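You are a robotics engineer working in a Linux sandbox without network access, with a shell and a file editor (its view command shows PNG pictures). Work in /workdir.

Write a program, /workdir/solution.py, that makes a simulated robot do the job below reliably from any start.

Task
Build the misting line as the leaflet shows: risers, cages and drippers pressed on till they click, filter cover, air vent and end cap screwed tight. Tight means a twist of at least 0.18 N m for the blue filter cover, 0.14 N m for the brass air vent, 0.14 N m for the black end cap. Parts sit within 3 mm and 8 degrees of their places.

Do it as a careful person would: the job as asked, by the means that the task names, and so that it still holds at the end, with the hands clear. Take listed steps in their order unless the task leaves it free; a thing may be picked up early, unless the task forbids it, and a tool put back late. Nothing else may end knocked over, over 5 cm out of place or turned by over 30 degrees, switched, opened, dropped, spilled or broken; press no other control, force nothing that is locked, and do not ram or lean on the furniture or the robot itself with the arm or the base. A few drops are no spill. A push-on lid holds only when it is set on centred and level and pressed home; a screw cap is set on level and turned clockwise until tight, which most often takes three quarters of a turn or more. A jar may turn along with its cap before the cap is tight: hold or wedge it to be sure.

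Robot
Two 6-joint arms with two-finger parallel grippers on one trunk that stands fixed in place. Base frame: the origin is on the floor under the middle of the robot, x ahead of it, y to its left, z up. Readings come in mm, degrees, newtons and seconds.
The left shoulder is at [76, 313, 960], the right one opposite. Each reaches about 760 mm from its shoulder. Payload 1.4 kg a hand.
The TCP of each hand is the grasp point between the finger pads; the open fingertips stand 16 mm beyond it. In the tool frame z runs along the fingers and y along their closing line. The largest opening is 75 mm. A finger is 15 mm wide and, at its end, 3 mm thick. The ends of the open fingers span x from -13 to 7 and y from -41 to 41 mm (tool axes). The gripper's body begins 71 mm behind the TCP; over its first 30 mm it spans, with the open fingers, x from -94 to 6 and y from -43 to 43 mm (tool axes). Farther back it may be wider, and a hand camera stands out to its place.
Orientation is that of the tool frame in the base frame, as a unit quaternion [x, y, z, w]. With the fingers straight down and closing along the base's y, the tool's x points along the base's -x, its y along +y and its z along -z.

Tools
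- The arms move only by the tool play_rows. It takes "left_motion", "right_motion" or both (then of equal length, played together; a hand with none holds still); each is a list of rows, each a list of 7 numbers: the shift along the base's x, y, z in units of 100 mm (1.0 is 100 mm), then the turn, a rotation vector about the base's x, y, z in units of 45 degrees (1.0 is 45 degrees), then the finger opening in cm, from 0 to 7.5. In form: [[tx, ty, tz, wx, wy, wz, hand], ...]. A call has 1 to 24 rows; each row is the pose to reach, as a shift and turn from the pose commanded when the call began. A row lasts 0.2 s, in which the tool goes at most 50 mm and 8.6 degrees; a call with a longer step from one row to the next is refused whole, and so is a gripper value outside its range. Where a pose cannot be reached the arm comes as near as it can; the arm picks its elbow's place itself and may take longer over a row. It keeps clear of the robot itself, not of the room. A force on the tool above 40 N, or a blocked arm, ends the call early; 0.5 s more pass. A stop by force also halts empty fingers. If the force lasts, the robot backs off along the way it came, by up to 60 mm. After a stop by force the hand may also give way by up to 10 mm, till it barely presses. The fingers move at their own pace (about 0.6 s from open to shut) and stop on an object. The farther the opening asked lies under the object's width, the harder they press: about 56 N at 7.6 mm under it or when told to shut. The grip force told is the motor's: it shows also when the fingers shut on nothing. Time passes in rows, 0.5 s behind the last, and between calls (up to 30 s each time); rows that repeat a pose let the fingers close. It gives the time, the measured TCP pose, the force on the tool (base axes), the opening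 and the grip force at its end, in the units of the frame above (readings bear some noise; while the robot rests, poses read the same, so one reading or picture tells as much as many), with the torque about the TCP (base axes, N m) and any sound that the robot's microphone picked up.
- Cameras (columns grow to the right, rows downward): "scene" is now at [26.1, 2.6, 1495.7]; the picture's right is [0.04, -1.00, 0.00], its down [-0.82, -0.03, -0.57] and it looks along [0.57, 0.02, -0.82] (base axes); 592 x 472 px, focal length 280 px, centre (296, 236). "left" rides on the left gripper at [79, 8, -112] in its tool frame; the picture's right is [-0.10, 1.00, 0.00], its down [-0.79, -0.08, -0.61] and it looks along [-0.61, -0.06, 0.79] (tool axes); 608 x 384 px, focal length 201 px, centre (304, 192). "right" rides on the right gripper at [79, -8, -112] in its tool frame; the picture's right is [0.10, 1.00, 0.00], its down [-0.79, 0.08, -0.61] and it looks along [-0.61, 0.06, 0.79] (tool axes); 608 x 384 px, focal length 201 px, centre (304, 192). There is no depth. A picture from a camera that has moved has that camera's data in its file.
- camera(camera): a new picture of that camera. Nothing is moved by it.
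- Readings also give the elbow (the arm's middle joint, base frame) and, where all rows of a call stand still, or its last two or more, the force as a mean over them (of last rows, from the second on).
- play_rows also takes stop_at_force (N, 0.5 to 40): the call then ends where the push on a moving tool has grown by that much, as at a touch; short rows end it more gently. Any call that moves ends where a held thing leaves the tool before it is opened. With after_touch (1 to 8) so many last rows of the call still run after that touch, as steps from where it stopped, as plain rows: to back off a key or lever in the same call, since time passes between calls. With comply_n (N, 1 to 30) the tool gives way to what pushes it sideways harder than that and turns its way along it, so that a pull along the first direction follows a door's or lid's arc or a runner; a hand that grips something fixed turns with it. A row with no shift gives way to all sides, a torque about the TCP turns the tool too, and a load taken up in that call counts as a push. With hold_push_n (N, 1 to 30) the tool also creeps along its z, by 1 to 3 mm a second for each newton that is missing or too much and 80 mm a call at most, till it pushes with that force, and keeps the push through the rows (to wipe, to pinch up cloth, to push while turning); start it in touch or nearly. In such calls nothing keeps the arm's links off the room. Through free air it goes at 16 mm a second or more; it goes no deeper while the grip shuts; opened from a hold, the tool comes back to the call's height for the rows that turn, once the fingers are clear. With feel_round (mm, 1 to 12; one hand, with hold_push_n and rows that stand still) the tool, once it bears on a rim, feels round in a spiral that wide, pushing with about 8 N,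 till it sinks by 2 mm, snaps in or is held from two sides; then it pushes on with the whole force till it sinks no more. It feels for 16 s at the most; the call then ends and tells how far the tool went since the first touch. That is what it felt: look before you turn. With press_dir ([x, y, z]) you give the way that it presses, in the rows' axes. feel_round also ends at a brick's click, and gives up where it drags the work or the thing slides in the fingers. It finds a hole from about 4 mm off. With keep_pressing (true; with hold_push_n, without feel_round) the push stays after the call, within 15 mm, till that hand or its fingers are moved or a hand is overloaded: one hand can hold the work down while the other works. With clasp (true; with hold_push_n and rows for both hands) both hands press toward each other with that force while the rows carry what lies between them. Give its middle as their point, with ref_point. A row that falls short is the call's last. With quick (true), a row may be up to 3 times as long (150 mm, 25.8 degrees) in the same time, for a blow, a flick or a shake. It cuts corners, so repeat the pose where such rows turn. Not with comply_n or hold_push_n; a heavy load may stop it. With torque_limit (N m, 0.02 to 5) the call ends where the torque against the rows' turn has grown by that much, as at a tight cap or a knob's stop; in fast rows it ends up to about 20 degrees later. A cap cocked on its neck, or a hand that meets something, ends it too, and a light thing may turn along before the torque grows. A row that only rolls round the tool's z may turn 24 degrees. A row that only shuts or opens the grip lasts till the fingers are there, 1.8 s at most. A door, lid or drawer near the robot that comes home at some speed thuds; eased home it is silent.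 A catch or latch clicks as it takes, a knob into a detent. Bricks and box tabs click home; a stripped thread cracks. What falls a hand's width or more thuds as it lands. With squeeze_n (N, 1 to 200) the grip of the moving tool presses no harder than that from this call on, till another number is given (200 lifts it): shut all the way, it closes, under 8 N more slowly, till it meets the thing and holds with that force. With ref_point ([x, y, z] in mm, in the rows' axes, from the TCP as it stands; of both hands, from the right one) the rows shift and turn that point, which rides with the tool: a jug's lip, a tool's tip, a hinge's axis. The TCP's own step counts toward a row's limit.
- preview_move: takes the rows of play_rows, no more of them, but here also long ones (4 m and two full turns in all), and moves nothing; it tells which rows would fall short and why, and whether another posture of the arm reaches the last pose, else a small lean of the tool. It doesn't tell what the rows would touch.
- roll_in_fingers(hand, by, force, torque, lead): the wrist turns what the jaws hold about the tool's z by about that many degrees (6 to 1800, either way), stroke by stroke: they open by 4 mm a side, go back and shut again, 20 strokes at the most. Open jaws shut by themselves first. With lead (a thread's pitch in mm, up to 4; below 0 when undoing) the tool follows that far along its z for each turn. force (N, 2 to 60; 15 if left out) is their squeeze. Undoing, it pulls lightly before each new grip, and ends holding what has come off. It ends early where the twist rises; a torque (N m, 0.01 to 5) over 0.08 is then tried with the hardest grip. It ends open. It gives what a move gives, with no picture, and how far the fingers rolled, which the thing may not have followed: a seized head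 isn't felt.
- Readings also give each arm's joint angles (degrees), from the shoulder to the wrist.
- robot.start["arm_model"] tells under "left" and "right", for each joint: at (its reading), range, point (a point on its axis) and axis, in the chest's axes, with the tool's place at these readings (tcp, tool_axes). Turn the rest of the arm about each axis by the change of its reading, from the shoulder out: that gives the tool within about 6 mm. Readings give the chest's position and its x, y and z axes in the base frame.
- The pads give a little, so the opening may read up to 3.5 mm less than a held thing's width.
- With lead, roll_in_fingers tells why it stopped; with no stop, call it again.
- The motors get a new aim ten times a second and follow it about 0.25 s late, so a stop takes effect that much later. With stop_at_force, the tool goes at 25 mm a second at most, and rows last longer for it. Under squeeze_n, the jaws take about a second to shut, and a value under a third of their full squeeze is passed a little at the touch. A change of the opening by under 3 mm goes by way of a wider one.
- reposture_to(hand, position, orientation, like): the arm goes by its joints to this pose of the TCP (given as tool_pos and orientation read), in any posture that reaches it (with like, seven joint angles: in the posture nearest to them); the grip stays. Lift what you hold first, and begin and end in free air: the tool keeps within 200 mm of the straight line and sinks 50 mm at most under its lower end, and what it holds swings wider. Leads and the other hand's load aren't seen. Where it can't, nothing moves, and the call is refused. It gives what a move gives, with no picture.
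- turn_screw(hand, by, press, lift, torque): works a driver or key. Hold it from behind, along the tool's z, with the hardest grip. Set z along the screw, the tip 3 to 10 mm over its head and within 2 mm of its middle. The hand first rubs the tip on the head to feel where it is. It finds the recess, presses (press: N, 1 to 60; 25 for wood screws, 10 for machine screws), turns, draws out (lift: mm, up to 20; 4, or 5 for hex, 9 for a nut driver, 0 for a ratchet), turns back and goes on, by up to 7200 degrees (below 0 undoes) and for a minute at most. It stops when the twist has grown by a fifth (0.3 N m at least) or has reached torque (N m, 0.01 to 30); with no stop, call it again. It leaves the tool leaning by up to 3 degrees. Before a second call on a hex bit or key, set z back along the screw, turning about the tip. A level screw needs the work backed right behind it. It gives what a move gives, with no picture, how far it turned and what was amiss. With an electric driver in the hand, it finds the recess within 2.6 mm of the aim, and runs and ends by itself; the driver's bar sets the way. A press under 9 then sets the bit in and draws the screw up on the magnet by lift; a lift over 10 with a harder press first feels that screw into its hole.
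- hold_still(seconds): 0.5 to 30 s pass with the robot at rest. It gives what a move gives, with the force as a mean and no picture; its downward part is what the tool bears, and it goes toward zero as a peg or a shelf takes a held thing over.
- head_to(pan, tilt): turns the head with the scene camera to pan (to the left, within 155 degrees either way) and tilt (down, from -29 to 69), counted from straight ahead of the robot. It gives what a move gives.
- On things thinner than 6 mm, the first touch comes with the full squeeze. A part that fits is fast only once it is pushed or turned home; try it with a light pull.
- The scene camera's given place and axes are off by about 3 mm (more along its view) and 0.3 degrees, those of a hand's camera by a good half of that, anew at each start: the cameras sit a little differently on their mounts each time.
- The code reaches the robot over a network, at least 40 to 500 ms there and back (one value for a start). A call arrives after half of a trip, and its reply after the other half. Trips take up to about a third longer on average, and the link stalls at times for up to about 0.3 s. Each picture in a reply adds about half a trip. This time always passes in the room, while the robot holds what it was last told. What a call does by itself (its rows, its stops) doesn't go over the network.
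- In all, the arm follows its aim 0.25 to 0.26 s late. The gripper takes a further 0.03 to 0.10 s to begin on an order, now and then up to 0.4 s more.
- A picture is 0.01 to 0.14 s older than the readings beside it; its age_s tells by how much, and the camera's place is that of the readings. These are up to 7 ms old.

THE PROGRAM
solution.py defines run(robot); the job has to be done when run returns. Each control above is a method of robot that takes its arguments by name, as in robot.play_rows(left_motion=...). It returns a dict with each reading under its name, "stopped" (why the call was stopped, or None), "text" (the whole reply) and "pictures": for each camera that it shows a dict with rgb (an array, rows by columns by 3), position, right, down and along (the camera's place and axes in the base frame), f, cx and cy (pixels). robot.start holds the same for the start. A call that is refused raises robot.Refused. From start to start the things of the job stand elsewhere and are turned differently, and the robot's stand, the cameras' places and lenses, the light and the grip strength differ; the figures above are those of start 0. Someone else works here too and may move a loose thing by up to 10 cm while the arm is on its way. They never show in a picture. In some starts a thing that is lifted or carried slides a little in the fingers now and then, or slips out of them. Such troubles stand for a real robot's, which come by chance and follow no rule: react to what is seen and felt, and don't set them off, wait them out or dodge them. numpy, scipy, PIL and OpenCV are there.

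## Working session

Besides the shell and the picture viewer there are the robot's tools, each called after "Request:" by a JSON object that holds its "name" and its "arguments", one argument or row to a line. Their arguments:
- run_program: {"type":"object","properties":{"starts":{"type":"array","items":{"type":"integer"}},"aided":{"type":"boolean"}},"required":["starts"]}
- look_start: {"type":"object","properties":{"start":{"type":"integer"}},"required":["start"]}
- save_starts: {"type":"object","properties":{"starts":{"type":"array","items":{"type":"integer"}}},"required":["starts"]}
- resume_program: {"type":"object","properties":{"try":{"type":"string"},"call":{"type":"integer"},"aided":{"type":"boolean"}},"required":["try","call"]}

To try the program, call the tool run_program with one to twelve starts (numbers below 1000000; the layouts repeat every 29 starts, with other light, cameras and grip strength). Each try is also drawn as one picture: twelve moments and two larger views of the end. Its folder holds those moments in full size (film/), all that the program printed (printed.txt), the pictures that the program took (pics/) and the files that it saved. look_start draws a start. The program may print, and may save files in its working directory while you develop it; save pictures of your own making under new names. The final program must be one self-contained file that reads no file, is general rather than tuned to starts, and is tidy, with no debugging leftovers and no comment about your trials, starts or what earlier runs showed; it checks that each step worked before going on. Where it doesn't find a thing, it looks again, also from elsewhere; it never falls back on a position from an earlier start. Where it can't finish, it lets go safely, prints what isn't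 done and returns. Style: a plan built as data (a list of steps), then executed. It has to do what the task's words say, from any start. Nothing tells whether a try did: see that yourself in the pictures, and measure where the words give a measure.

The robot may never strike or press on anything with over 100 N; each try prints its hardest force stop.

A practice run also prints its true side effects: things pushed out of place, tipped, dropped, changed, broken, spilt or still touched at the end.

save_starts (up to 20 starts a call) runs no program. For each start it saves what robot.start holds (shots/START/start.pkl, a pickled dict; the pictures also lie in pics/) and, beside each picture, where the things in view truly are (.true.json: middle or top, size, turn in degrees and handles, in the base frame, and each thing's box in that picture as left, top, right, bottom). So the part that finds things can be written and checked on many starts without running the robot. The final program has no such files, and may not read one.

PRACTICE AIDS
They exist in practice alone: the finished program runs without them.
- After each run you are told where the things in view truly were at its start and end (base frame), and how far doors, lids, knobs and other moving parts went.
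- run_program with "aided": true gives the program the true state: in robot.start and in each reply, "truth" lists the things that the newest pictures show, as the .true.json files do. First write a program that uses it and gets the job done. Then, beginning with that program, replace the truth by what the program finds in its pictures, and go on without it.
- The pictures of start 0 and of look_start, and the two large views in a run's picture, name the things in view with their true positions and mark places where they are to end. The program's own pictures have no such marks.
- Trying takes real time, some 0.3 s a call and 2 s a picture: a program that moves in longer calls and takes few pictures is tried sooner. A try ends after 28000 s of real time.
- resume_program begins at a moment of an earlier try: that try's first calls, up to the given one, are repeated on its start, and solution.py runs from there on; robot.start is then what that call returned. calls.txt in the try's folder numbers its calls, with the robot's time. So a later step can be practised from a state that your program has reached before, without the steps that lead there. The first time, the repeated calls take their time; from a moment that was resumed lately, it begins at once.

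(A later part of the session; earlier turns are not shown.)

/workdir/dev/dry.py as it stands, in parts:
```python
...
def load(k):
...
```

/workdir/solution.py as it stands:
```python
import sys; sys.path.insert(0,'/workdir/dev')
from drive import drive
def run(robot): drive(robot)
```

```bash
cd /workdir && cat > tmp/cand_sum.py <<'E'
import pickle,numpy as np
rows=pickle.load(open('tmp/cand0.pkl','rb'))+pickle.load(open('tmp/cand1.pkl','rb'))
print(len(rows),len({r[0] for r in rows}))
def ok(r,lee=0): return r[5]>0.5 and r[4]+r[5]>(1.22 if r[2] else 1.12)-lee
print('false accepted (with leeway 0.12):')
for r in sorted(rows,key=lambda r:(r[3],-r[4]-r[5])):
    if r[9]>12 and ok(r,0.12): print(f'{r[0][-4:]} {r[1]:2d} {"hand" if r[2] else "head"} {r[3]:10s} col {r[4]:.2f} sc {r[5]:.2f} sum {r[4]+r[5]:.2f} {"**" if ok(r) else "  "} vis {r[6]:.2f} inpic {r[7]:.2f} room {r[8]:5.1f} off {r[9]:4.0f} at {r[10]:.0f},{r[11]:.0f}')
for kind in sorted({r[3] for r in rows}):
    for hand in (False,True):
        t=[r for r in rows if r[3]==kind and r[2]==hand and r[9]<=12 and ok(r)]
        v=np.array([r[6] for r in t]); ro=np.array([r[8] for r in t]); ip=np.array([r[7] for r in t])
        if t: print(kind,hand,len(t),'vis<.5:',(v<.5).sum(),'vis<.7:',(v<.7).sum(),'inpic<.5',(ip<.5).sum(),'room<0:',(ro<0).sum(),'min room',ro.min().round(1))
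print('head, true stand:')
for run in sorted({r[0] for r in rows}):
    t=[r for r in rows if r[0]==run and not r[2] and r[3]=='seal stand']
    print(run[-4:],' '.join(f'{"T" if r[9]<15 else "f"}({r[4]:.2f},{r[5]:.2f},v{r[6]:.1f},r{r[8]:.0f})' for r in t[:5]))
E
python3 tmp/cand_sum.py | cut -c1-170 | head -120
```

```text
5890 23
false accepted (with leeway 0.12):
4024 17 hand cage       col 0.35 sc 0.89 sum 1.24 ** vis 0.00 inpic 1.00 room   8.1 off  415 at 568,200
5029  8 hand cage       col 0.36 sc 0.84 sum 1.20    vis 0.00 inpic 1.00 room  30.0 off  621 at 684,301
5017  8 hand cage       col 0.40 sc 0.78 sum 1.19    vis 0.00 inpic 1.00 room  30.0 off  621 at 749,371
4018  4 head cage       col 0.40 sc 0.74 sum 1.14 ** vis 0.03 inpic 1.00 room   6.4 off  581 at 654,361
5024  4 head cage       col 0.34 sc 0.80 sum 1.14 ** vis 0.10 inpic 1.00 room   8.5 off  397 at 560,151
5029  4 head cage       col 0.34 sc 0.80 sum 1.14 ** vis 0.12 inpic 1.00 room   3.0 off  355 at 516,91
5023  4 head cage       col 0.48 sc 0.66 sum 1.14 ** vis 0.05 inpic 1.00 room  17.2 off  613 at 756,350
5023  4 head cage       col 0.33 sc 0.80 sum 1.14 ** vis 0.15 inpic 1.00 room  -0.2 off  362 at 581,120
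5017  4 head cage       col 0.37 sc 0.77 sum 1.13 ** vis 0.07 inpic 1.00 room   2.3 off  424 at 544,162
5029  8 hand cage       col 0.29 sc 0.84 sum 1.13    vis 0.00 inpic 1.00 room  30.0 off  619 at 684,299
4021  4 head cage       col 0.39 sc 0.74 sum 1.13 ** vis 0.10 inpic 1.00 room   5.3 off  421 at 552,151
4025 10 hand cage       col 0.30 sc 0.83 sum 1.12    vis 0.40 inpic 1.00 room  30.0 off   88 at 774,-358
5024  4 head cage       col 0.45 sc 0.66 sum 1.11    vis 0.00 inpic 1.00 room  17.3 off  650 at 702,415
5018  8 hand cage       col 0.38 sc 0.72 sum 1.11    vis 0.00 inpic 1.00 room  30.0 off  539 at 670,350
4022  4 head cage       col 0.38 sc 0.71 sum 1.10    vis 0.10 inpic 1.00 room   4.0 off  374 at 542,136
4013  4 head cage       col 0.30 sc 0.80 sum 1.10    vis 0.20 inpic 1.00 room   4.6 off  386 at 542,120
4022  4 head cage       col 0.31 sc 0.77 sum 1.08    vis 0.10 inpic 1.00 room   3.2 off  377 at 542,139
5022  4 head cage       col 0.28 sc 0.78 sum 1.06    vis 0.12 inpic 1.00 room   6.3 off  328 at 568,129
5035  4 head cage       col 0.26 sc 0.79 sum 1.05    vis 0.03 inpic 1.00 room -14.3 off  594 at 657,363
4024  4 head cage       col 0.31 sc 0.73 sum 1.05    vis 0.72 inpic 1.00 room  -0.8 off  318 at 541,106
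4004  4 head cage       col 0.33 sc 0.68 sum 1.02    vis 0.00 inpic 1.00 room  -9.8 off  286 at 639,-16
4018  4 head cage       col 0.33 sc 0.68 sum 1.01    vis 0.05 inpic 1.00 room -12.1 off  542 at 649,322
4004  4 head cage       col 0.36 sc 0.65 sum 1.01    vis 0.03 inpic 1.00 room  10.9 off  633 at 699,376
4018  4 head cage       col 0.35 sc 0.65 sum 1.00    vis 0.15 inpic 1.00 room   3.1 off  380 at 573,142
5030  4 head cage       col 0.23 sc 0.77 sum 1.00    vis 0.10 inpic 1.00 room   3.8 off  370 at 558,141
5032  4 head cage       col 0.41 sc 0.59 sum 1.00    vis 0.03 inpic 1.00 room  12.6 off  549 at 634,357
5027  4 head cage       col 0.37 sc 0.63 sum 1.00    vis 0.00 inpic 1.00 room  13.7 off  666 at 713,407
5023 17 hand end cap    col 0.60 sc 0.86 sum 1.46 ** vis 0.00 inpic 1.00 room   4.9 off  450 at 693,269
4011 10 hand end cap    col 0.52 sc 0.86 sum 1.38 ** vis 0.04 inpic 1.00 room  30.0 off  273 at 571,-381
5032  6 hand end cap    col 0.56 sc 0.82 sum 1.37 ** vis 0.08 inpic 1.00 room  30.0 off  313 at 535,-359
5030  4 head end cap    col 0.70 sc 0.65 sum 1.36 ** vis 1.00 inpic 1.00 room  30.0 off  386 at 725,-278
4019  6 hand end cap    col 0.54 sc 0.80 sum 1.34 ** vis 0.33 inpic 1.00 room  22.2 off  372 at 702,-317
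4022 10 hand end cap    col 0.58 sc 0.76 sum 1.34 ** vis 0.00 inpic 1.00 room  30.0 off  336 at 718,-292
4016  6 hand end cap    col 0.58 sc 0.74 sum 1.33 ** vis 0.04 inpic 1.00 room  30.0 off  271 at 436,-331
4025 17 hand end cap    col 0.63 sc 0.69 sum 1.32 ** vis 0.00 inpic 1.00 room   9.6 off  444 at 555,266
5027 15 hand end cap    col 0.70 sc 0.63 sum 1.32 ** vis 0.00 inpic 0.38 room   8.7 off  533 at 677,327
4021 10 hand end cap    col 0.47 sc 0.85 sum 1.32 ** vis 0.62 inpic 1.00 room   5.8 off  246 at 545,-317
4018 17 hand end cap    col 0.57 sc 0.75 sum 1.32 ** vis 0.00 inpic 1.00 room  30.0 off  550 at 682,391
5022 10 hand end cap    col 0.63 sc 0.67 sum 1.30 ** vis 0.25 inpic 1.00 room  22.9 off  251 at 470,-317
4022 10 hand end cap    col 0.58 sc 0.72 sum 1.30 ** vis 0.25 inpic 1.00 room  10.7 off  150 at 447,-282
4016 10 hand end cap    col 0.63 sc 0.67 sum 1.30 ** vis 0.62 inpic 1.00 room   1.5 off  230 at 434,-290
5035 10 hand end cap    col 0.60 sc 0.69 sum 1.29 ** vis 0.25 inpic 1.00 room  21.9 off  251 at 488,-309
4026 10 hand end cap    col 0.53 sc 0.76 sum 1.29 ** vis 0.58 inpic 1.00 room   5.3 off  231 at 555,-263
5023 17 hand end cap    col 0.56 sc 0.73 sum 1.28 ** vis 0.00 inpic 1.00 room   9.2 off  345 at 571,229
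4013 13 hand end cap    col 0.59 sc 0.69 sum 1.28 ** vis 0.08 inpic 1.00 room  20.9 off  439 at 580,321
4024  6 hand end cap    col 0.58 sc 0.69 sum 1.27 ** vis 0.42 inpic 1.00 room  13.6 off  305 at 553,-339
5022  8 hand end cap    col 0.58 sc 0.68 sum 1.26 ** vis 0.33 inpic 1.00 room  30.0 off  339 at 727,-222
4019  6 hand end cap    col 0.56 sc 0.69 sum 1.25 ** vis 0.33 inpic 1.00 room  11.8 off  253 at 564,-298
5032 10 hand end cap    col 0.60 sc 0.64 sum 1.24 ** vis 0.04 inpic 1.00 room  18.8 off  167 at 451,-231
4016 10 hand end cap    col 0.56 sc 0.67 sum 1.23 ** vis 0.25 inpic 1.00 room  16.8 off  303 at 574,-321
4013 15 hand end cap    col 0.46 sc 0.77 sum 1.23 ** vis 0.71 inpic 1.00 room  -2.8 off  420 at 775,-245
4004 10 hand end cap    col 0.61 sc 0.61 sum 1.22    vis 0.00 inpic 1.00 room  30.0 off  314 at 600,-352
5017  8 hand end cap    col 0.62 sc 0.59 sum 1.22    vis 0.00 inpic 0.21 room  30.0 off  383 at 694,-307
4006  4 head end cap    col 0.53 sc 0.68 sum 1.22 ** vis 0.79 inpic 1.00 room  -2.5 off  210 at 453,-271
4021  6 hand end cap    col 0.56 sc 0.64 sum 1.20    vis 0.29 inpic 1.00 room  16.3 off  257 at 545,-329
4018 10 hand end cap    col 0.49 sc 0.71 sum 1.20    vis 0.58 inpic 1.00 room   0.2 off  188 at 491,-272
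4013 10 hand end cap    col 0.44 sc 0.76 sum 1.20    vis 0.42 inpic 1.00 room   9.6 off  274 at 505,-324
4018  6 hand end cap    col 0.53 sc 0.67 sum 1.19    vis 0.17 inpic 1.00 room  14.0 off  185 at 486,-271
5024 10 hand end cap    col 0.56 sc 0.62 sum 1.18    vis 0.00 inpic 1.00 room  30.0 off  295 at 589,-336
5020  8 hand end cap    col 0.52 sc 0.65 sum 1.17    vis 0.33 inpic 1.00 room  30.0 off  355 at 728,-327
4026 10 hand end cap    col 0.58 sc 0.58 sum 1.16    vis 0.25 inpic 1.00 room  16.8 off  203 at 485,-278
5020  4 head end cap    col 0.44 sc 0.72 sum 1.16 ** vis 0.08 inpic 1.00 room  -2.1 off  514 at 659,330
4013  6 hand end cap    col 0.41 sc 0.75 sum 1.16    vis 0.38 inpic 1.00 room   7.7 off  270 at 499,-322
4022  6 hand end cap    col 0.44 sc 0.71 sum 1.15    vis 0.29 inpic 1.00 room  17.2 off  238 at 617,-270
4018 17 hand end cap    col 0.59 sc 0.55 sum 1.14    vis 0.00 inpic 1.00 room  -1.2 off  332 at 533,219
4025  6 hand end cap    col 0.58 sc 0.56 sum 1.14    vis 0.00 inpic 1.00 room  15.6 off  505 at 592,318
4021 13 hand end cap    col 0.48 sc 0.66 sum 1.14    vis 0.08 inpic 1.00 room  30.0 off  527 at 441,424
5020 10 hand end cap    col 0.55 sc 0.58 sum 1.14    vis 0.58 inpic 1.00 room  -2.6 off   86 at 427,-216
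5027 10 hand end cap    col 0.53 sc 0.60 sum 1.13    vis 0.83 inpic 1.00 room  -2.6 off  235 at 564,-295
4024  6 hand end cap    col 0.59 sc 0.54 sum 1.13    vis 0.25 inpic 1.00 room   3.2 off  152 at 422,-217
4016  4 head end cap    col 0.45 sc 0.67 sum 1.12 ** vis 0.12 inpic 1.00 room  -4.7 off  442 at 470,379
5018  4 head end cap    col 0.39 sc 0.72 sum 1.11    vis 0.00 inpic 1.00 room  -7.3 off  436 at 600,328
5018  4 head end cap    col 0.35 sc 0.72 sum 1.06    vis 0.00 inpic 1.00 room   0.3 off  415 at 674,250
4018  4 head screen     col 0.67 sc 0.71 sum 1.38 ** vis 1.00 inpic 1.00 room  30.0 off  576 at 471,-237
5029  4 head screen     col 0.72 sc 0.60 sum 1.32 ** vis 1.00 inpic 1.00 room  30.0 off  273 at 348,26
4022  4 head screen     col 0.42 sc 0.78 sum 1.21 ** vis 0.11 inpic 1.00 room  -6.4 off  146 at 635,386
4013  4 head screen     col 0.48 sc 0.72 sum 1.20 ** vis 0.14 inpic 1.00 room  -5.1 off  187 at 684,327
4006  4 head screen     col 0.65 sc 0.52 sum 1.17 ** vis 1.00 inpic 1.00 room  30.0 off  311 at 433,-17
4025  4 head screen     col 0.56 sc 0.61 sum 1.17 ** vis 1.00 inpic 1.00 room  16.2 off   18 at 574,310
5027 13 hand screen     col 0.62 sc 0.54 sum 1.16    vis 0.00 inpic 1.00 room  -3.5 off  156 at 679,408
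5020  4 head screen     col 0.57 sc 0.58 sum 1.15 ** vis 1.00 inpic 1.00 room  30.0 off   20 at 657,335
4006 10 hand seal stand col 0.45 sc 0.77 sum 1.22    vis 0.38 inpic 1.00 room   1.3 off  499 at 687,-188
5023  6 hand seal stand col 0.45 sc 0.75 sum 1.20    vis 0.00 inpic 1.00 room  -1.7 off  450 at 669,-143
4016 10 hand seal stand col 0.33 sc 0.86 sum 1.19    vis 0.29 inpic 1.00 room   0.4 off  468 at 682,-131
5035  6 hand seal stand col 0.42 sc 0.76 sum 1.18    vis 0.17 inpic 1.00 room  -1.9 off  489 at 666,-195
5017  6 hand seal stand col 0.47 sc 0.69 sum 1.16    vis 0.17 inpic 1.00 room  -1.3 off  494 at 667,-186
4025  4 head seal stand col 0.35 sc 0.80 sum 1.15 ** vis 0.38 inpic 1.00 room  -0.5 off  360 at 669,-66
5035  6 hand seal stand col 0.46 sc 0.69 sum 1.15    vis 0.17 inpic 1.00 room  -2.0 off  441 at 666,-144
5027 10 hand seal stand col 0.49 sc 0.63 sum 1.13    vis 0.58 inpic 1.00 room   4.2 off  510 at 689,-197
5017  8 hand seal stand col 0.36 sc 0.76 sum 1.11    vis 0.00 inpic 1.00 room  -1.9 off  479 at 674,-167
4022 10 hand spinner    col 0.71 sc 0.91 sum 1.62 ** vis 1.00 inpic 0.50 room  30.0 off  170 at 388,83
4026 17 hand spinner    col 0.68 sc 0.84 sum 1.51 ** vis 1.00 inpic 1.00 room  30.0 off   46 at 387,93
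4026 13 hand spinner    col 0.66 sc 0.83 sum 1.49 ** vis 1.00 inpic 1.00 room  30.0 off   47 at 387,93
4022 17 hand spinner    col 0.66 sc 0.83 sum 1.49 ** vis 1.00 inpic 1.00 room  30.0 off  170 at 388,83
4022 13 hand spinner    col 0.66 sc 0.79 sum 1.45 ** vis 1.00 inpic 1.00 room  30.0 off  170 at 388,84
5017 17 hand spinner    col 0.62 sc 0.51 sum 1.14    vis 1.00 inpic 1.00 room  30.0 off  315 at 291,409
5035 10 hand spinner    col 0.56 sc 0.58 sum 1.13    vis 0.10 inpic 1.00 room   0.4 off  274 at 729,-85
cage False 68 vis<.5: 0 vis<.7: 0 inpic<.5 0 room<0: 0 min room 7.6
cage True 152 vis<.5: 1 vis<.7: 4 inpic<.5 1 room<0: 1 min room -1.6
cover False 23 vis<.5: 0 vis<.7: 0 inpic<.5 0 room<0: 0 min room 14.2
cover True 75 vis<.5: 1 vis<.7: 3 inpic<.5 2 room<0: 0 min room 13.9
end cap False 23 vis<.5: 0 vis<.7: 0 inpic<.5 0 room<0: 0 min room 20.8
end cap True 71 vis<.5: 0 vis<.7: 0 inpic<.5 5 room<0: 0 min room 20.1
screen False 33 vis<.5: 0 vis<.7: 0 inpic<.5 0 room<0: 0 min room 2.4
screen True 31 vis<.5: 2 vis<.7: 3 inpic<.5 0 room<0: 0 min room 11.4
seal stand False 23 vis<.5: 0 vis<.7: 0 inpic<.5 0 room<0: 0 min room 16.5
seal stand True 61 vis<.5: 2 vis<.7: 2 inpic<.5 0 room<0: 0 min room 16.8
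spinner False 17 vis<.5: 0 vis<.7: 0 inpic<.5 0 room<0: 0 min room 24.3
spinner True 262 vis<.5: 1 vis<.7: 4 inpic<.5 4 room<0: 0 min room 17.7
vent False 33 vis<.5: 0 vis<.7: 0 inpic<.5 0 room<0: 0 min room 27.5
vent True 88 vis<.5: 0 vis<.7: 0 inpic<.5 5 room<0: 0 min room 27.7
head, true stand:
4004 T(0.51,0.86,v1.0,r30) f(0.43,0.00,v0.6,r9) f(0.43,0.00,v0.3,r8) f(0.22,0.00,v1.0,r30) f(0.19,0.16,v0.9,r-3)
4006 T(0.50,0.79,v1.0,r30) f(0.46,0.00,v0.7,r-1) f(0.44,0.00,v0.7,r-0) f(0.44,0.00,v0.5,r13) f(0.42,0.00,v0.0,r-2)
4011 T(0.51,0.93,v1.0,r30) f(0.40,0.01,v0.8,r6) f(0.39,0.00,v0.3,r11) f(0.12,0.03,v1.0,r30) f(0.12,0.05,v1.0,r30)
4013 T(0.51,0.90,v1.0,r30) f(0.49,0.00,v0.6,r8) f(0.42,0.35,v0.8,r2) f(0.13,0.00,v1.0,r30)
4016 T(0.60,0.93,v1.0,r30) f(0.23,0.01,v1.0,r30) f(0.16,0.00,v1.0,r30) f(0.15,0.00,v1.0,r30) f(0.15,0.01,v1.0,r30)
4018 T(0.58,0.67,v1.0,r24) T(0.56,0.00,v1.0,r21) f(0.39,0.00,v0.7,r4) f(0.23,0.28,v0.5,r-13) f(0.23,0.04,v1.0,r30)
```

```bash
cd /workdir; ls; ls dev dev/src; wc -l dev/src/*.py tmp/final_v5.py; cat dev/build.sh dev/final.sh
```

```text
dev
pics
runs
shots
solution.py
start0
tmp
dev:
__pycache__
b3.py
build.sh
bundle.py
bundle2.py
calib.py
close.py
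drive.py
dry.py
dry2.py
exp.py
final.sh
fingfit.py
geo.py
grip.py
harness.py
inject.py
inject2.py
jfit.py
jlog.py
kfit.py
kfit2.py
kin.py
main.py
mkcache.py
mkworlds.py
ov.py
par.sh
parshapes.py
plot.py
refilter.py
rep.py
rig.py
shapefit.py
src
stiff.py
summ.py
tcol.py
tdrop.py
tfind.py
tleaf.py
tloc.py
tloc2.py
tsurvey.py

dev/src:
1_geometry.py
2_kit.py
3_vision.py
4_world.py
4a_fallen.py
5_arm.py
6_rig.py
7_handling.py
8_job.py
   220 dev/src/1_geometry.py
   118 dev/src/2_kit.py
   208 dev/src/3_vision.py
   311 dev/src/4_world.py
   106 dev/src/4a_fallen.py
   220 dev/src/5_arm.py
   216 dev/src/6_rig.py
   300 dev/src/7_handling.py
   336 dev/src/8_job.py
  2007 tmp/final_v5.py
  4042 total
#!/bin/bash
cd /workdir/dev; cat $(LC_ALL=C ls src/[0-9]*.py) > main.py
#!/bin/bash
# builds the self-contained solution.py
cd /workdir/dev; ./build.sh; grep -v '# DEV$' main.py | cat -s > /dev/null
python3 - <<'P'
import re,ast,collections
s=''.join(l for l in open('/workdir/dev/main.py') if not l.rstrip().endswith('# DEV'))
s=re.sub(r'\n{4,}','\n\n\n',s).rstrip()+'\n'
open('/workdir/solution.py','w').write(s)
t=ast.parse(s); words=collections.Counter(re.findall(r'[A-Za-z_]\w*',s))
names={n.name for n in ast.walk(t) if isinstance(n,(ast.FunctionDef,ast.ClassDef))}|{n.id for n in ast.walk(t) if isinstance(n,ast.Name)}|{n.attr for n in ast.walk(t) if isinstance(n,ast.Attribute) and isinstance(n.ctx,ast.Store)}|{a.arg for n in ast.walk(t) if isinstance(n,ast.arguments) for a in n.args}
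import builtins
print('once:',[n for n in names if words[n]==1 and not hasattr(builtins,n)])
print('lines',s.count('\n'),'long:',[(i+1,len(l)) for i,l in enumerate(s.split('\n')) if len(l)>120])
P
```

```bash
cd /workdir/dev; cat src/4_world.py src/4a_fallen.py
```

```text
# ---------------------------------------------------------------- the model of the table

STANDING, IN_HOLE = spread(3, 0.1, 0.2, 2), spread(0.7, 0.2, 2.5)
HELD_SKY, LYING_SKY = -0.2, 0.6     # the hand shades a held part; one that lies stands out from its own shadow
WORK_AREA = np.mgrid[300:930:3, -540:540:3].transpose(1, 2, 0).astype(np.float32)


class Body:
    """A part, holder or camera whose pose, given in its parent's frame, the filter estimates."""
    jumps = 0  # DEV

    def __init__(self, world, kind):
        self.world, self.kind, self.pieces = world, kind, SHAPES.get(kind, [])
        self.slot = world.enrol(self, 6)
        self.parent = self.local = self.slack = self.score = self.home = None
        self.misses, self.not_at, self.sure, self.fitted = 0, [], True, False
        self.leeway = 0             # how much less of a likeness will do, after searches in vain
        self.tumbled = False        # it is known, and lies or leans
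        self.fallen, self.lost_at = False, np.array([550, 0, TABLE])    # it is missing, and may lie any way

    @property
    def known(self):
        return self.local is not None and (self.parent is None or self.parent.known)

    @property
    def held(self):
        return any(arm.load is self for arm in self.world.arms)

    @property
    def pose(self):
        return self.parent.pose @ self.local if self.parent else self.local

    def put(self, parent, local, doubt, slack=None):
        """Sets the pose anew. The slack is how far it may jump from one picture to the next."""
        self.parent, self.local, self.slack = parent, local, doubt if slack is None else slack
        self.misses, self.tumbled, self.fallen = 0, False, False
        self.world.cov[self.slot, :] = self.world.cov[:, self.slot] = 0
        self.loosen(doubt)

    def tumble(self, T):
        """Sets the pose, roughly, of a loose part that may stand, lean or lie."""
        at_middle = adjoint(pose(UP * height_of(self.kind) / 2))
        doubt = at_middle @ spread(1.5, 1.5, 4) @ at_middle.T
        self.put(None, T, doubt, 4 * doubt)
        self.tumbled = self.sure = True

    def stand(self):
        """Counts a tumbled part as standing, in its holder or elsewhere, if it is upright."""
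        T = self.pose
        if self.kind in REVERSIBLE and T[2, 2] < 0:
            T = T @ pose(UP * height_of(self.kind), OVER)
        if T[2, 2] > np.cos(8 * DEG):
            holder, seat = self.home or (None, None)
            if holder and holder.known and np.linalg.norm(gap(holder.pose @ seat, T)[:3]) < 3.5:
                self.put(holder, seat, IN_HOLE)
            elif T[2, 3] < TABLE + 2.5:
                self.put(None, pose([*T[:2, 3], TABLE]), STANDING)
            else:
                self.put(None, pose(T[:3, 3], aiming(UP, T[:3, 2])), IN_HOLE + spread(1, 1, 0))

    def footing(self):
        """The pose that a grasp goes by: a part that stands counts as upright, a flat one is taken by its top."""
        T = self.pose if self.tumbled else pose(self.pose[:3, 3])
        return raised(T, max(0, TABLE + 4.5 - carry(T, UP * GRIPS[self.kind][0])[2]))

    def solid(self):
        """Its pieces, as they are lit, and its pose."""
        sky = HELD_SKY if self.held else LYING_SKY if self.tumbled else None
        return [lit(piece, sky) for piece in self.pieces] if sky else self.pieces, self.pose

    def corners(self, T=None):
        return carry(self.pose if T is None else T, np.vstack([piece.corners for piece in self.pieces]))

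    def missed(self):
        """Whether the last picture should have shown the body, but showed neither it nor a part in it."""
        best = max(member.score or 0 for member, _ in self.family())
        return self.score is not None and best < (0.25 if self.sure else 0.45)

    def lose(self, fallen=False):
        self.fallen, self.lost_at = fallen or self.tumbled, self.corners().mean(0)
        self.parent = self.local = None
        self.fitted = False

    def loosen(self, doubt):
        self.world.cov[self.slot, self.slot] += doubt

    def jacobian(self):
        J = self.parent.jacobian() if self.parent else np.zeros((6, len(self.world.cov)))
        J[:, self.slot] += adjoint(self.pose)
        return J

    def nudge(self, step):
        if self.local is not None:
            self.local = self.local @ pose(step[:3], rot(step[3:]))

    def family(self):
        """The body and the parts in it, each with its pose in the body's frame."""
        return [(self, np.eye(4))] + [(part, part.local) for part in self.world.bodies
                                      if part.parent is self and part.local is not None]


def joined(lines, frame):
    """The outlines of several bodies as one, moving with a common frame."""
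    lines = [line._replace(slope=line.slope @ adjoint(inverse(body.pose) @ frame)) for body, line in lines]
    return Outline(*map(np.concatenate, zip(*lines)))


class World:
    """Everything the program believes, and the Kalman filter that corrects it."""

    def __init__(self):
        self.cov, self.members, self.arms = np.zeros((0, 0)), [], []
        self.rng = np.random.default_rng(0)
        self.bodies = [Body(self, kind) for kind in ["manifold", "leaflet", *PACKED, *LOOSE]]
        self.line = self.bodies[0]
        for holder, parts in PACKED.items():
            for kind, x, z in parts:
                part = Body(self, kind)
                part.home = (self.of_kind(holder)[0], pose((x, 0, z)))
                part.put(*part.home, IN_HOLE)
                self.bodies.append(part)

    def enrol(self, member, count):
        self.members.append(member)
        self.cov = np.pad(self.cov, (0, count))
        return slice(len(self.cov) - count, len(self.cov))

    def of_kind(self, kind):
        return [body for body in self.bodies if body.kind == kind]

    def nudge(self, step):
        for member in self.members:
            member.nudge(step[member.slot])

    def solids(self):
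        """The bodies that have a pose, and their solids followed by those of the arms."""
        bodies = [arm.fingers for arm in self.arms] + [body for body in self.bodies if body.known]
        return bodies, [body.solid() for body in bodies] + [solid for arm in self.arms for solid in arm.solids()]

    def sights(self, view):
        """Each body that the view should show, its outline, and how the states move it before the camera."""
        bodies, solids = self.solids()
        own, camera = view.camera.parent, view.camera.jacobian()
        numbers = [i for i, body in enumerate(bodies)
                   if body.kind != "fingers" or body.parent is own and not own.load]
        seen = [(bodies[i], line) for i, line in zip(numbers, outlines(view, solids, numbers)) if line]
        seen.sort(key=lambda pair: (pair[0].kind != "fingers", pair[0].kind == "leaflet", pair[0] is not self.line,
                                    -len(pair[1].uv)))
        return [(body, line, adjoint(inverse(body.pose)) @ (body.jacobian() - camera)) for body, line in seen]

    def align(self, view):
        """A first correction of an unsure camera, from all that stands on the table together."""
        lines = [(body, line) for body, line, _ in self.sights(view)
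                 if body.kind != "leaflet" and body.parent not in self.arms]
        if lines:
            whole = joined(lines, self.line.pose)
            H = adjoint(inverse(self.line.pose)) @ (self.line.jacobian() - view.camera.jacobian())
            cov = H @ self.cov @ H.T
            doubt = np.sqrt(np.median(np.einsum("nki,ij,nkj->n", whole.slope, cov, whole.slope)))
            if doubt > 2:
                twist = view.search(whole, cov, self.rng, 2500 if doubt > 5 else 600)
                return self.cov @ H.T @ np.linalg.solve(cov + 1e-9 * np.eye(6), twist)
        return np.zeros(len(self.cov))

    def observe(self, view):
        """Corrects the model by one picture, and scores every body that it should show."""
        total = self.align(view) if self.line.known else np.zeros(len(self.cov))
        self.nudge(total)
        for _ in range(3):
            view.pose = view.camera.pose
            step, cov, shift = -total, self.cov.copy(), 0
            for body in self.bodies:
                body.score = None
            for body, line, H in self.sights(view):
                mean, doubt = H @ step, H @ cov @ H.T
                fit = view.fit(line, doubt + np.outer(mean, mean), self.rng)
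                if body.slack.any() and fit.score < 0.8:
                    wide = doubt + np.outer(mean, mean) + body.slack
                    jump = view.fit(line, wide, self.rng)
                    odds = jump.twist @ np.linalg.solve(wide + 1e-6 * np.eye(6), jump.twist)
                    if jump.score - 0.015 * odds > max(fit.score + 0.1, 0.52):
                        fit, doubt = jump, doubt + body.slack
                        cov[body.slot, body.slot] += body.slack
                        body.jumps += 1  # DEV
                if fit.score < 0.4:
                    body.score = fit.score if contrast(line).sum() > 600 else None
                    continue
                body.score = fit.score
                pull, gain = fit.pull - fit.info @ mean, np.linalg.inv(np.eye(6) + fit.info @ doubt)
                gain = cov @ H.T @ gain
                step = step + gain @ pull
                cov -= gain @ fit.info @ H @ cov
                shift = max(shift, np.abs(line.slope @ fit.twist).mean())
            self.nudge(step)
            total += step
            if shift < 0.8:
                break
        self.cov, view.pose, view.solids = (cov + cov.T) / 2, view.camera.pose, self.solids()[1]
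        for body in self.bodies:
            if body.score is not None and not self.line.missed():
                body.misses = body.misses + 1 if body.missed() else 0

    def proposals(self, view, body):
        """The best few free places on the table where the picture has the colours of the body."""
        painted = np.zeros_like(view.rgb) + np.float32(TABLE_TOP)
        for pieces, T in self.solids()[1]:
            for piece in pieces:
                uv, ahead = view.project(carry(T, piece.corners))
                if (ahead > 5).sum() > 2:
                    hull = cv2.convexHull(np.clip(uv[ahead > 5], -9000, 9000).round().astype(np.int32))
                    cv2.fillConvexPoly(painted, hull, VAGUE if piece.tone == PAPER else piece.tone)
        corners = body.corners(np.eye(4))
        size, middle = np.ptp(corners, axis=0).max(), (corners.min(0) + corners.max(0)) / 2
        stride, centre = 1 if size < 100 else 2, [550, 0, TABLE]
        grid, maps, found = WORK_AREA[::stride, ::stride], {}, []
        floor = carry(inverse(view.pose), np.dstack([grid, 0 * grid[..., 0] + TABLE])).astype(np.float32)
        allowed = np.ones(grid.shape[:2], bool)
        if self.line.known and body.kind != "leaflet":
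            place = carry(inverse(self.line.pose), np.dstack([grid, 0 * allowed]))
            allowed = (np.abs(place[..., 0] - 200) < 400) & (place[..., 1] < 220)
        for spot in () if view.camera.parent else body.not_at:      # where the head's camera was misled before
            allowed &= np.linalg.norm(grid - spot, axis=2) > 12
        for R in (rot(UP * yaw * DEG) for yaw in YAWS.get(body.kind, [0])):
            lift = UP * -(corners @ R.T)[:, 2].min() - (R @ middle) * [1, 1, 0]
            score = np.zeros(grid.shape[:2], np.float32)
            for point, colour, weight in self.sample(body, pose(lift + centre, R), view.pose[:3, 3]):
                if colour not in maps:
                    free = np.nan_to_num(1 - resemblance(painted, colour) / 0.87)
                    maps[colour] = (resemblance(view.rgb, colour) * free + 0.15 * (1 - free)).astype(np.float32)
                c = floor + np.float32((point - centre) @ view.pose[:3, :3])
                uv = c[..., :2] / np.maximum(c[..., 2:], 1) * np.float32(view.f) + np.float32(view.centre)
                score += weight * cv2.remap(maps[colour], uv, None, cv2.INTER_LINEAR)
            score -= 0.7 * cv2.GaussianBlur(score, (0, 0), min(size, 90) / 3 / stride)
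            peaks = (score == cv2.dilate(score, np.ones((9, 9)))) & (score > 0.12) & allowed
            found += [(s, pose(lift + [*xy, TABLE], R)) for s, xy in zip(score[peaks], grid[peaks])]
        found.sort(key=lambda pair: -pair[0])
        inside = middle + (corners[::3] - middle) * 0.7
        free = ((s, T) for s, T in found if self.room(carry(T, inside), floor=False).min() > -2
                and (body.kind not in PACKED or view.shows(carry(T, corners))))
        return list(itertools.islice(free, 6))

    def sample(self, body, T, eye):
        """Some points of the body and its parts that the eye sees, with their colours and weights."""
        solids, points, tones = [(member.pieces, T @ local) for member, local in body.family()], [], []
        pieces = [(number, piece, at) for number, (pieces, at) in enumerate(solids) for piece in pieces]
        for number, piece, at in pieces:
            mix = self.rng.dirichlet([0.6 / len(piece.corners) ** 0.5] * len(piece.corners), 150)
            rays = unit(carry(at, mix @ piece.corners) - eye)
            depth, who, rgb = cast([solids[number]], eye, rays)
            own = (who == 0) & (np.abs(np.log(rgb / piece.tone)).max(1) < 0.3)
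            points += list((eye + rays * depth[:, None])[own][:max(36 // len(pieces), 2)])
            tones += [piece.tone] * (len(points) - len(tones))
        return [(point, tone, 1 / tones.count(tone) / len(set(tones))) for point, tone in zip(points, tones)]

    def trial(self, view, body, doubt):
        """Moves a body, with the parts in it, onto the nearest outline that fits. Gives the score."""
        members, score = [member for member, _ in body.family()], 0
        for _ in range(2):
            bodies, solids = self.solids()
            lines = outlines(view, solids, [bodies.index(member) for member in members])
            if any(lines):
                whole = joined([pair for pair in zip(members, lines) if pair[1]], body.pose)
                fit = view.fit(whole, doubt, self.rng, 0.85)
                body.nudge(fit.twist)
                score = fit.score
        return score

    def find_at_home(self, view, part):
        """Tells whether a missing part is in its holder."""
        if part.home and part.home[0].known:
            part.put(*part.home, IN_HOLE)
            part.sure = self.trial(view, part, 2 * IN_HOLE) > 0.55
            if not part.sure:
                part.lose()
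        return part.known

    def find(self, view, body):
        """Looks for one upright body, whose place isn't sure, all over a picture. Tells whether it was found."""
        before, body.parent, body.local = (body.parent, body.local), None, None
        best = ((0.9 if body.kind in YAWS else 1.22 if view.camera.parent else 1.12) - body.leeway, None)
        for colour, body.local in self.proposals(view, body):
            score = self.trial(view, body, STANDING * (9 if body.kind == "leaflet" else 1.7))
            if score > 0.5 and score + colour > best[0]:
                best = (score + colour, body.local)
        body.parent, body.local = before
        if best[1] is not None and not (body.known and np.linalg.norm(gap(body.pose, best[1])[:3]) < 5):
            body.put(None, best[1], STANDING, STANDING * (body is not self.line))
        body.sure = best[1] is not None and (body.kind in YAWS or view.camera.parent is not None)
        body.best = best[0]  # DEV
        return best[1] is not None

    def could_rest(self, part, T):
        """Whether a part at that pose stands, lies, or has something to lean on."""
        return not 0.3 < abs(T[2, 2]) < 0.95 or self.room(part.corners(T), [part], floor=False).min() < 15

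    def room(self, points, ignore=(), floor=True):
        """Each point's distance, up to 30, from the table and from all bodies but the ignored ones."""
        least = np.minimum(points[:, 2] - TABLE, 30) if floor else np.full(len(points), 30.0)
        low, high = points.min(0), points.max(0)
        for body in self.bodies:
            if body.known and body not in ignore:
                T = body.pose
                for piece in body.pieces:
                    middle, reach = carry(T, piece.middle), (piece.size + 30) ** 2
                    if ((middle - np.clip(middle, low, high)) ** 2).sum() < reach:
                        near = np.flatnonzero(((points - middle) ** 2).sum(1) < reach)
                        if len(near):
                            least[near] = np.minimum(least[near], piece.distance(carry(inverse(T), points[near])))
        return least


# ---------------------------------------------------------------- parts that have fallen

AXES = [aiming(UP, [np.sqrt(1 - z * z) * np.cos(2.4 * n), np.sqrt(1 - z * z) * np.sin(2.4 * n), z])
        for n, z in enumerate(np.linspace(0.999, -0.999, 70))]
BACKGROUND = 950        # what lies farther ahead may have any colour


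def side_view(kind):
    """The area of a part as seen from the side, and the height of that area's middle."""
    areas = np.concatenate([np.maximum(p.dz, 0) * (p.r[1:] + p.r[:-1]) for p in SHAPES[kind]])
    return areas.sum(), np.average(np.concatenate([p.z[:-1] + p.dz / 2 for p in SHAPES[kind]]), weights=areas)


class Patch:
    """Some pixels of a picture, with how well the model explains them while a part is missing from it."""

    def __init__(self, view, part, low, high, stride):
        low, high = np.clip([low, high], 0, view.corner).astype(int)
        uv = np.mgrid[low[0]:high[0] + 1:stride, low[1]:high[1] + 1:stride].reshape(2, -1).T
        self.part, self.eye, self.rays, self.rgb = part, view.pose[:3, 3], view.rays(uv), view.rgb[uv[:, 1], uv[:, 0]]
        self.depth, who, colour = cast(view.solids, self.eye, self.rays)
        self.explained = np.where(who < 0, nearness(self.rgb, TABLE_TOP, 0.45, 0.07), nearness(self.rgb, colour, 0.45))
        alike = nearness(self.rgb, shade(part.pieces[0].tone, 0.85), 0.4)
        background = self.eye[0] + self.rays[:, 0] * self.depth > BACKGROUND
        self.explained = np.maximum(np.nan_to_num(self.explained, nan=1), alike * background)
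        self.angle = (stride / view.f) ** 2 * (self.rays @ view.pose[:3, 2]) ** 3       # solid angle of each pixel
        self.evidence = np.maximum(alike - self.explained - 0.15, 0) * self.angle

    @classmethod
    def around(cls, view, part, point, radius):
        uv, ahead = view.project(point)
        reach = radius * view.f / ahead
        return cls(view, part, uv - reach, uv + reach, max(int(reach / 25), 1))

    def votes(self, points, radius):
        """For each point, the width of what looks like the part around it."""
        some, to = self.evidence > 0, points - self.eye
        far = (to ** 2).sum(1)
        return np.sqrt(np.exp(((to @ self.rays[some].T) ** 2 - far[:, None]) / radius ** 2) @ self.evidence[some] * far)

    def gain(self, T):
        """The area that the part would explain better at this pose, and the area that it would show."""
        sky = np.interp(abs(T[2, 2]), [0, 1], [LYING_SKY, Lathe.sky])
        depth, who, colour = cast([([lit(piece, sky) for piece in self.part.pieces], T)], self.eye, self.rays)
        shown = (who == 0) & (depth < self.depth + 3)
        area = self.angle[shown] * np.sum((carry(T, UP * height_of(self.part.kind) / 2) - self.eye) ** 2)
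        return np.array([area @ (nearness(self.rgb[shown], colour[shown], 0.4) - self.explained[shown]), area.sum()])


def traces(view, part):
    """Places, the likeliest first, where a picture shows something unexplained of a fallen part's colour and size."""
    patch, area = Patch(view, part, (0, 0), view.corner, 2 if view.camera.parent else 1), side_view(part.kind)[0]
    points = patch.eye + patch.rays * np.minimum(patch.depth, 2000)[:, None]
    edges = np.arange(330, 830, 4), np.arange(-470, 471, 4)
    weights = patch.evidence * patch.depth ** 2 * (points[:, 2] < 800) / 10
    amount = cv2.GaussianBlur(np.histogram2d(*points[:, :2].T, edges, weights=weights)[0], (0, 0), np.sqrt(area) / 8)
    found = []
    for i, j in np.argwhere((amount == cv2.dilate(amount, np.ones((13, 13)))) & (amount > 0.07)):
        spot = np.array([edges[0][i] + 2, edges[1][j] + 2, TABLE])
        spot += (patch.eye - spot) * 12 / (patch.eye[2] - TABLE)
        away = np.linalg.norm(spot[:2] - part.lost_at[:2])
        if away < 330:
            found.append((min(amount[i, j], 0.4) / (1 + (away / 130) ** 2), spot))
    part.dbg = found  # DEV
    return [spot for _, spot in sorted(found, key=lambda pair: -pair[0])]


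def locate(views, part, spot):
    """The pose near a spot at which a part best explains several pictures together, or None if it explains little."""
    area, centre = side_view(part.kind)
    corners = part.corners(pose(-UP * centre))
    size = np.linalg.norm(corners, axis=1).max()
    near = np.mgrid[-42:43:3, -42:43:3, -54:55:3].reshape(3, -1).T + spot
    near = near[near[:, 2] > TABLE]
    votes = sum(Patch.around(view, part, spot, size + 50).votes(near, 1.3 * size) for view in views)
    middle = near[np.argmax(votes)]
    patches = [Patch.around(view, part, middle, size + 18) for view in views]

    def placed(x):
        return pose(x[:3], rot(x[3:] / size)) @ pose(-UP * centre)

    def loss(x):
        sunk = max(TABLE - 1 - x[2] - (corners @ rot(x[3:] / size)[2]).min(), 0)
        return 0.05 * area * sunk - sum(patch.gain(placed(x))[0] for patch in patches)

    def climb(x, width, count):
        simplex = x + width * np.vstack([np.zeros(6), np.eye(6)])
        return minimize(loss, x, method="Nelder-Mead", options={"initial_simplex": simplex, "maxfev": count}).x

    starts = [np.r_[middle, size * turn_of(R)] for R in AXES]
    for R in AXES:
        on_table = np.abs(near[:, 2] - TABLE + (corners @ R[2]).min()) < 2
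        starts.append(np.r_[near[np.argmax(votes * on_table)], size * turn_of(R)])
    if part.home and part.home[0].known:
        starts.append(np.r_[carry(part.home[0].pose @ part.home[1], UP * centre), 0, 0, 0])
    best = min((climb(x, 2 + size / 8, 60) for x in sorted(starts, key=loss)[:10]), key=loss)
    starts = [best] + sorted((np.r_[best[:3], size * turn_of(R)] for R in AXES), key=loss)[:9]
    starts.append(np.r_[best[:3], size * turn_of(rot(best[3:] / size) @ OVER)])
    starts = sorted((climb(x, 1 + size / 10, 70) for x in starts), key=loss)
    best = min((climb(climb(x, 1.5, 100), 0.8, 100) for x in starts[:3]), key=loss)
    gain, shown = sum(patch.gain(placed(best)) for patch in patches)
    alike = sum(patch.evidence.sum() * np.sum((middle - patch.eye) ** 2) for patch in patches)
    part.dbg = placed(best), gain / (shown + 1), shown / len(views) / area, gain / (alike + 1)  # DEV
    return placed(best) if gain > max(0.3 * shown, 0.5 * alike) and shown > 0.4 * area * len(views) else None
```

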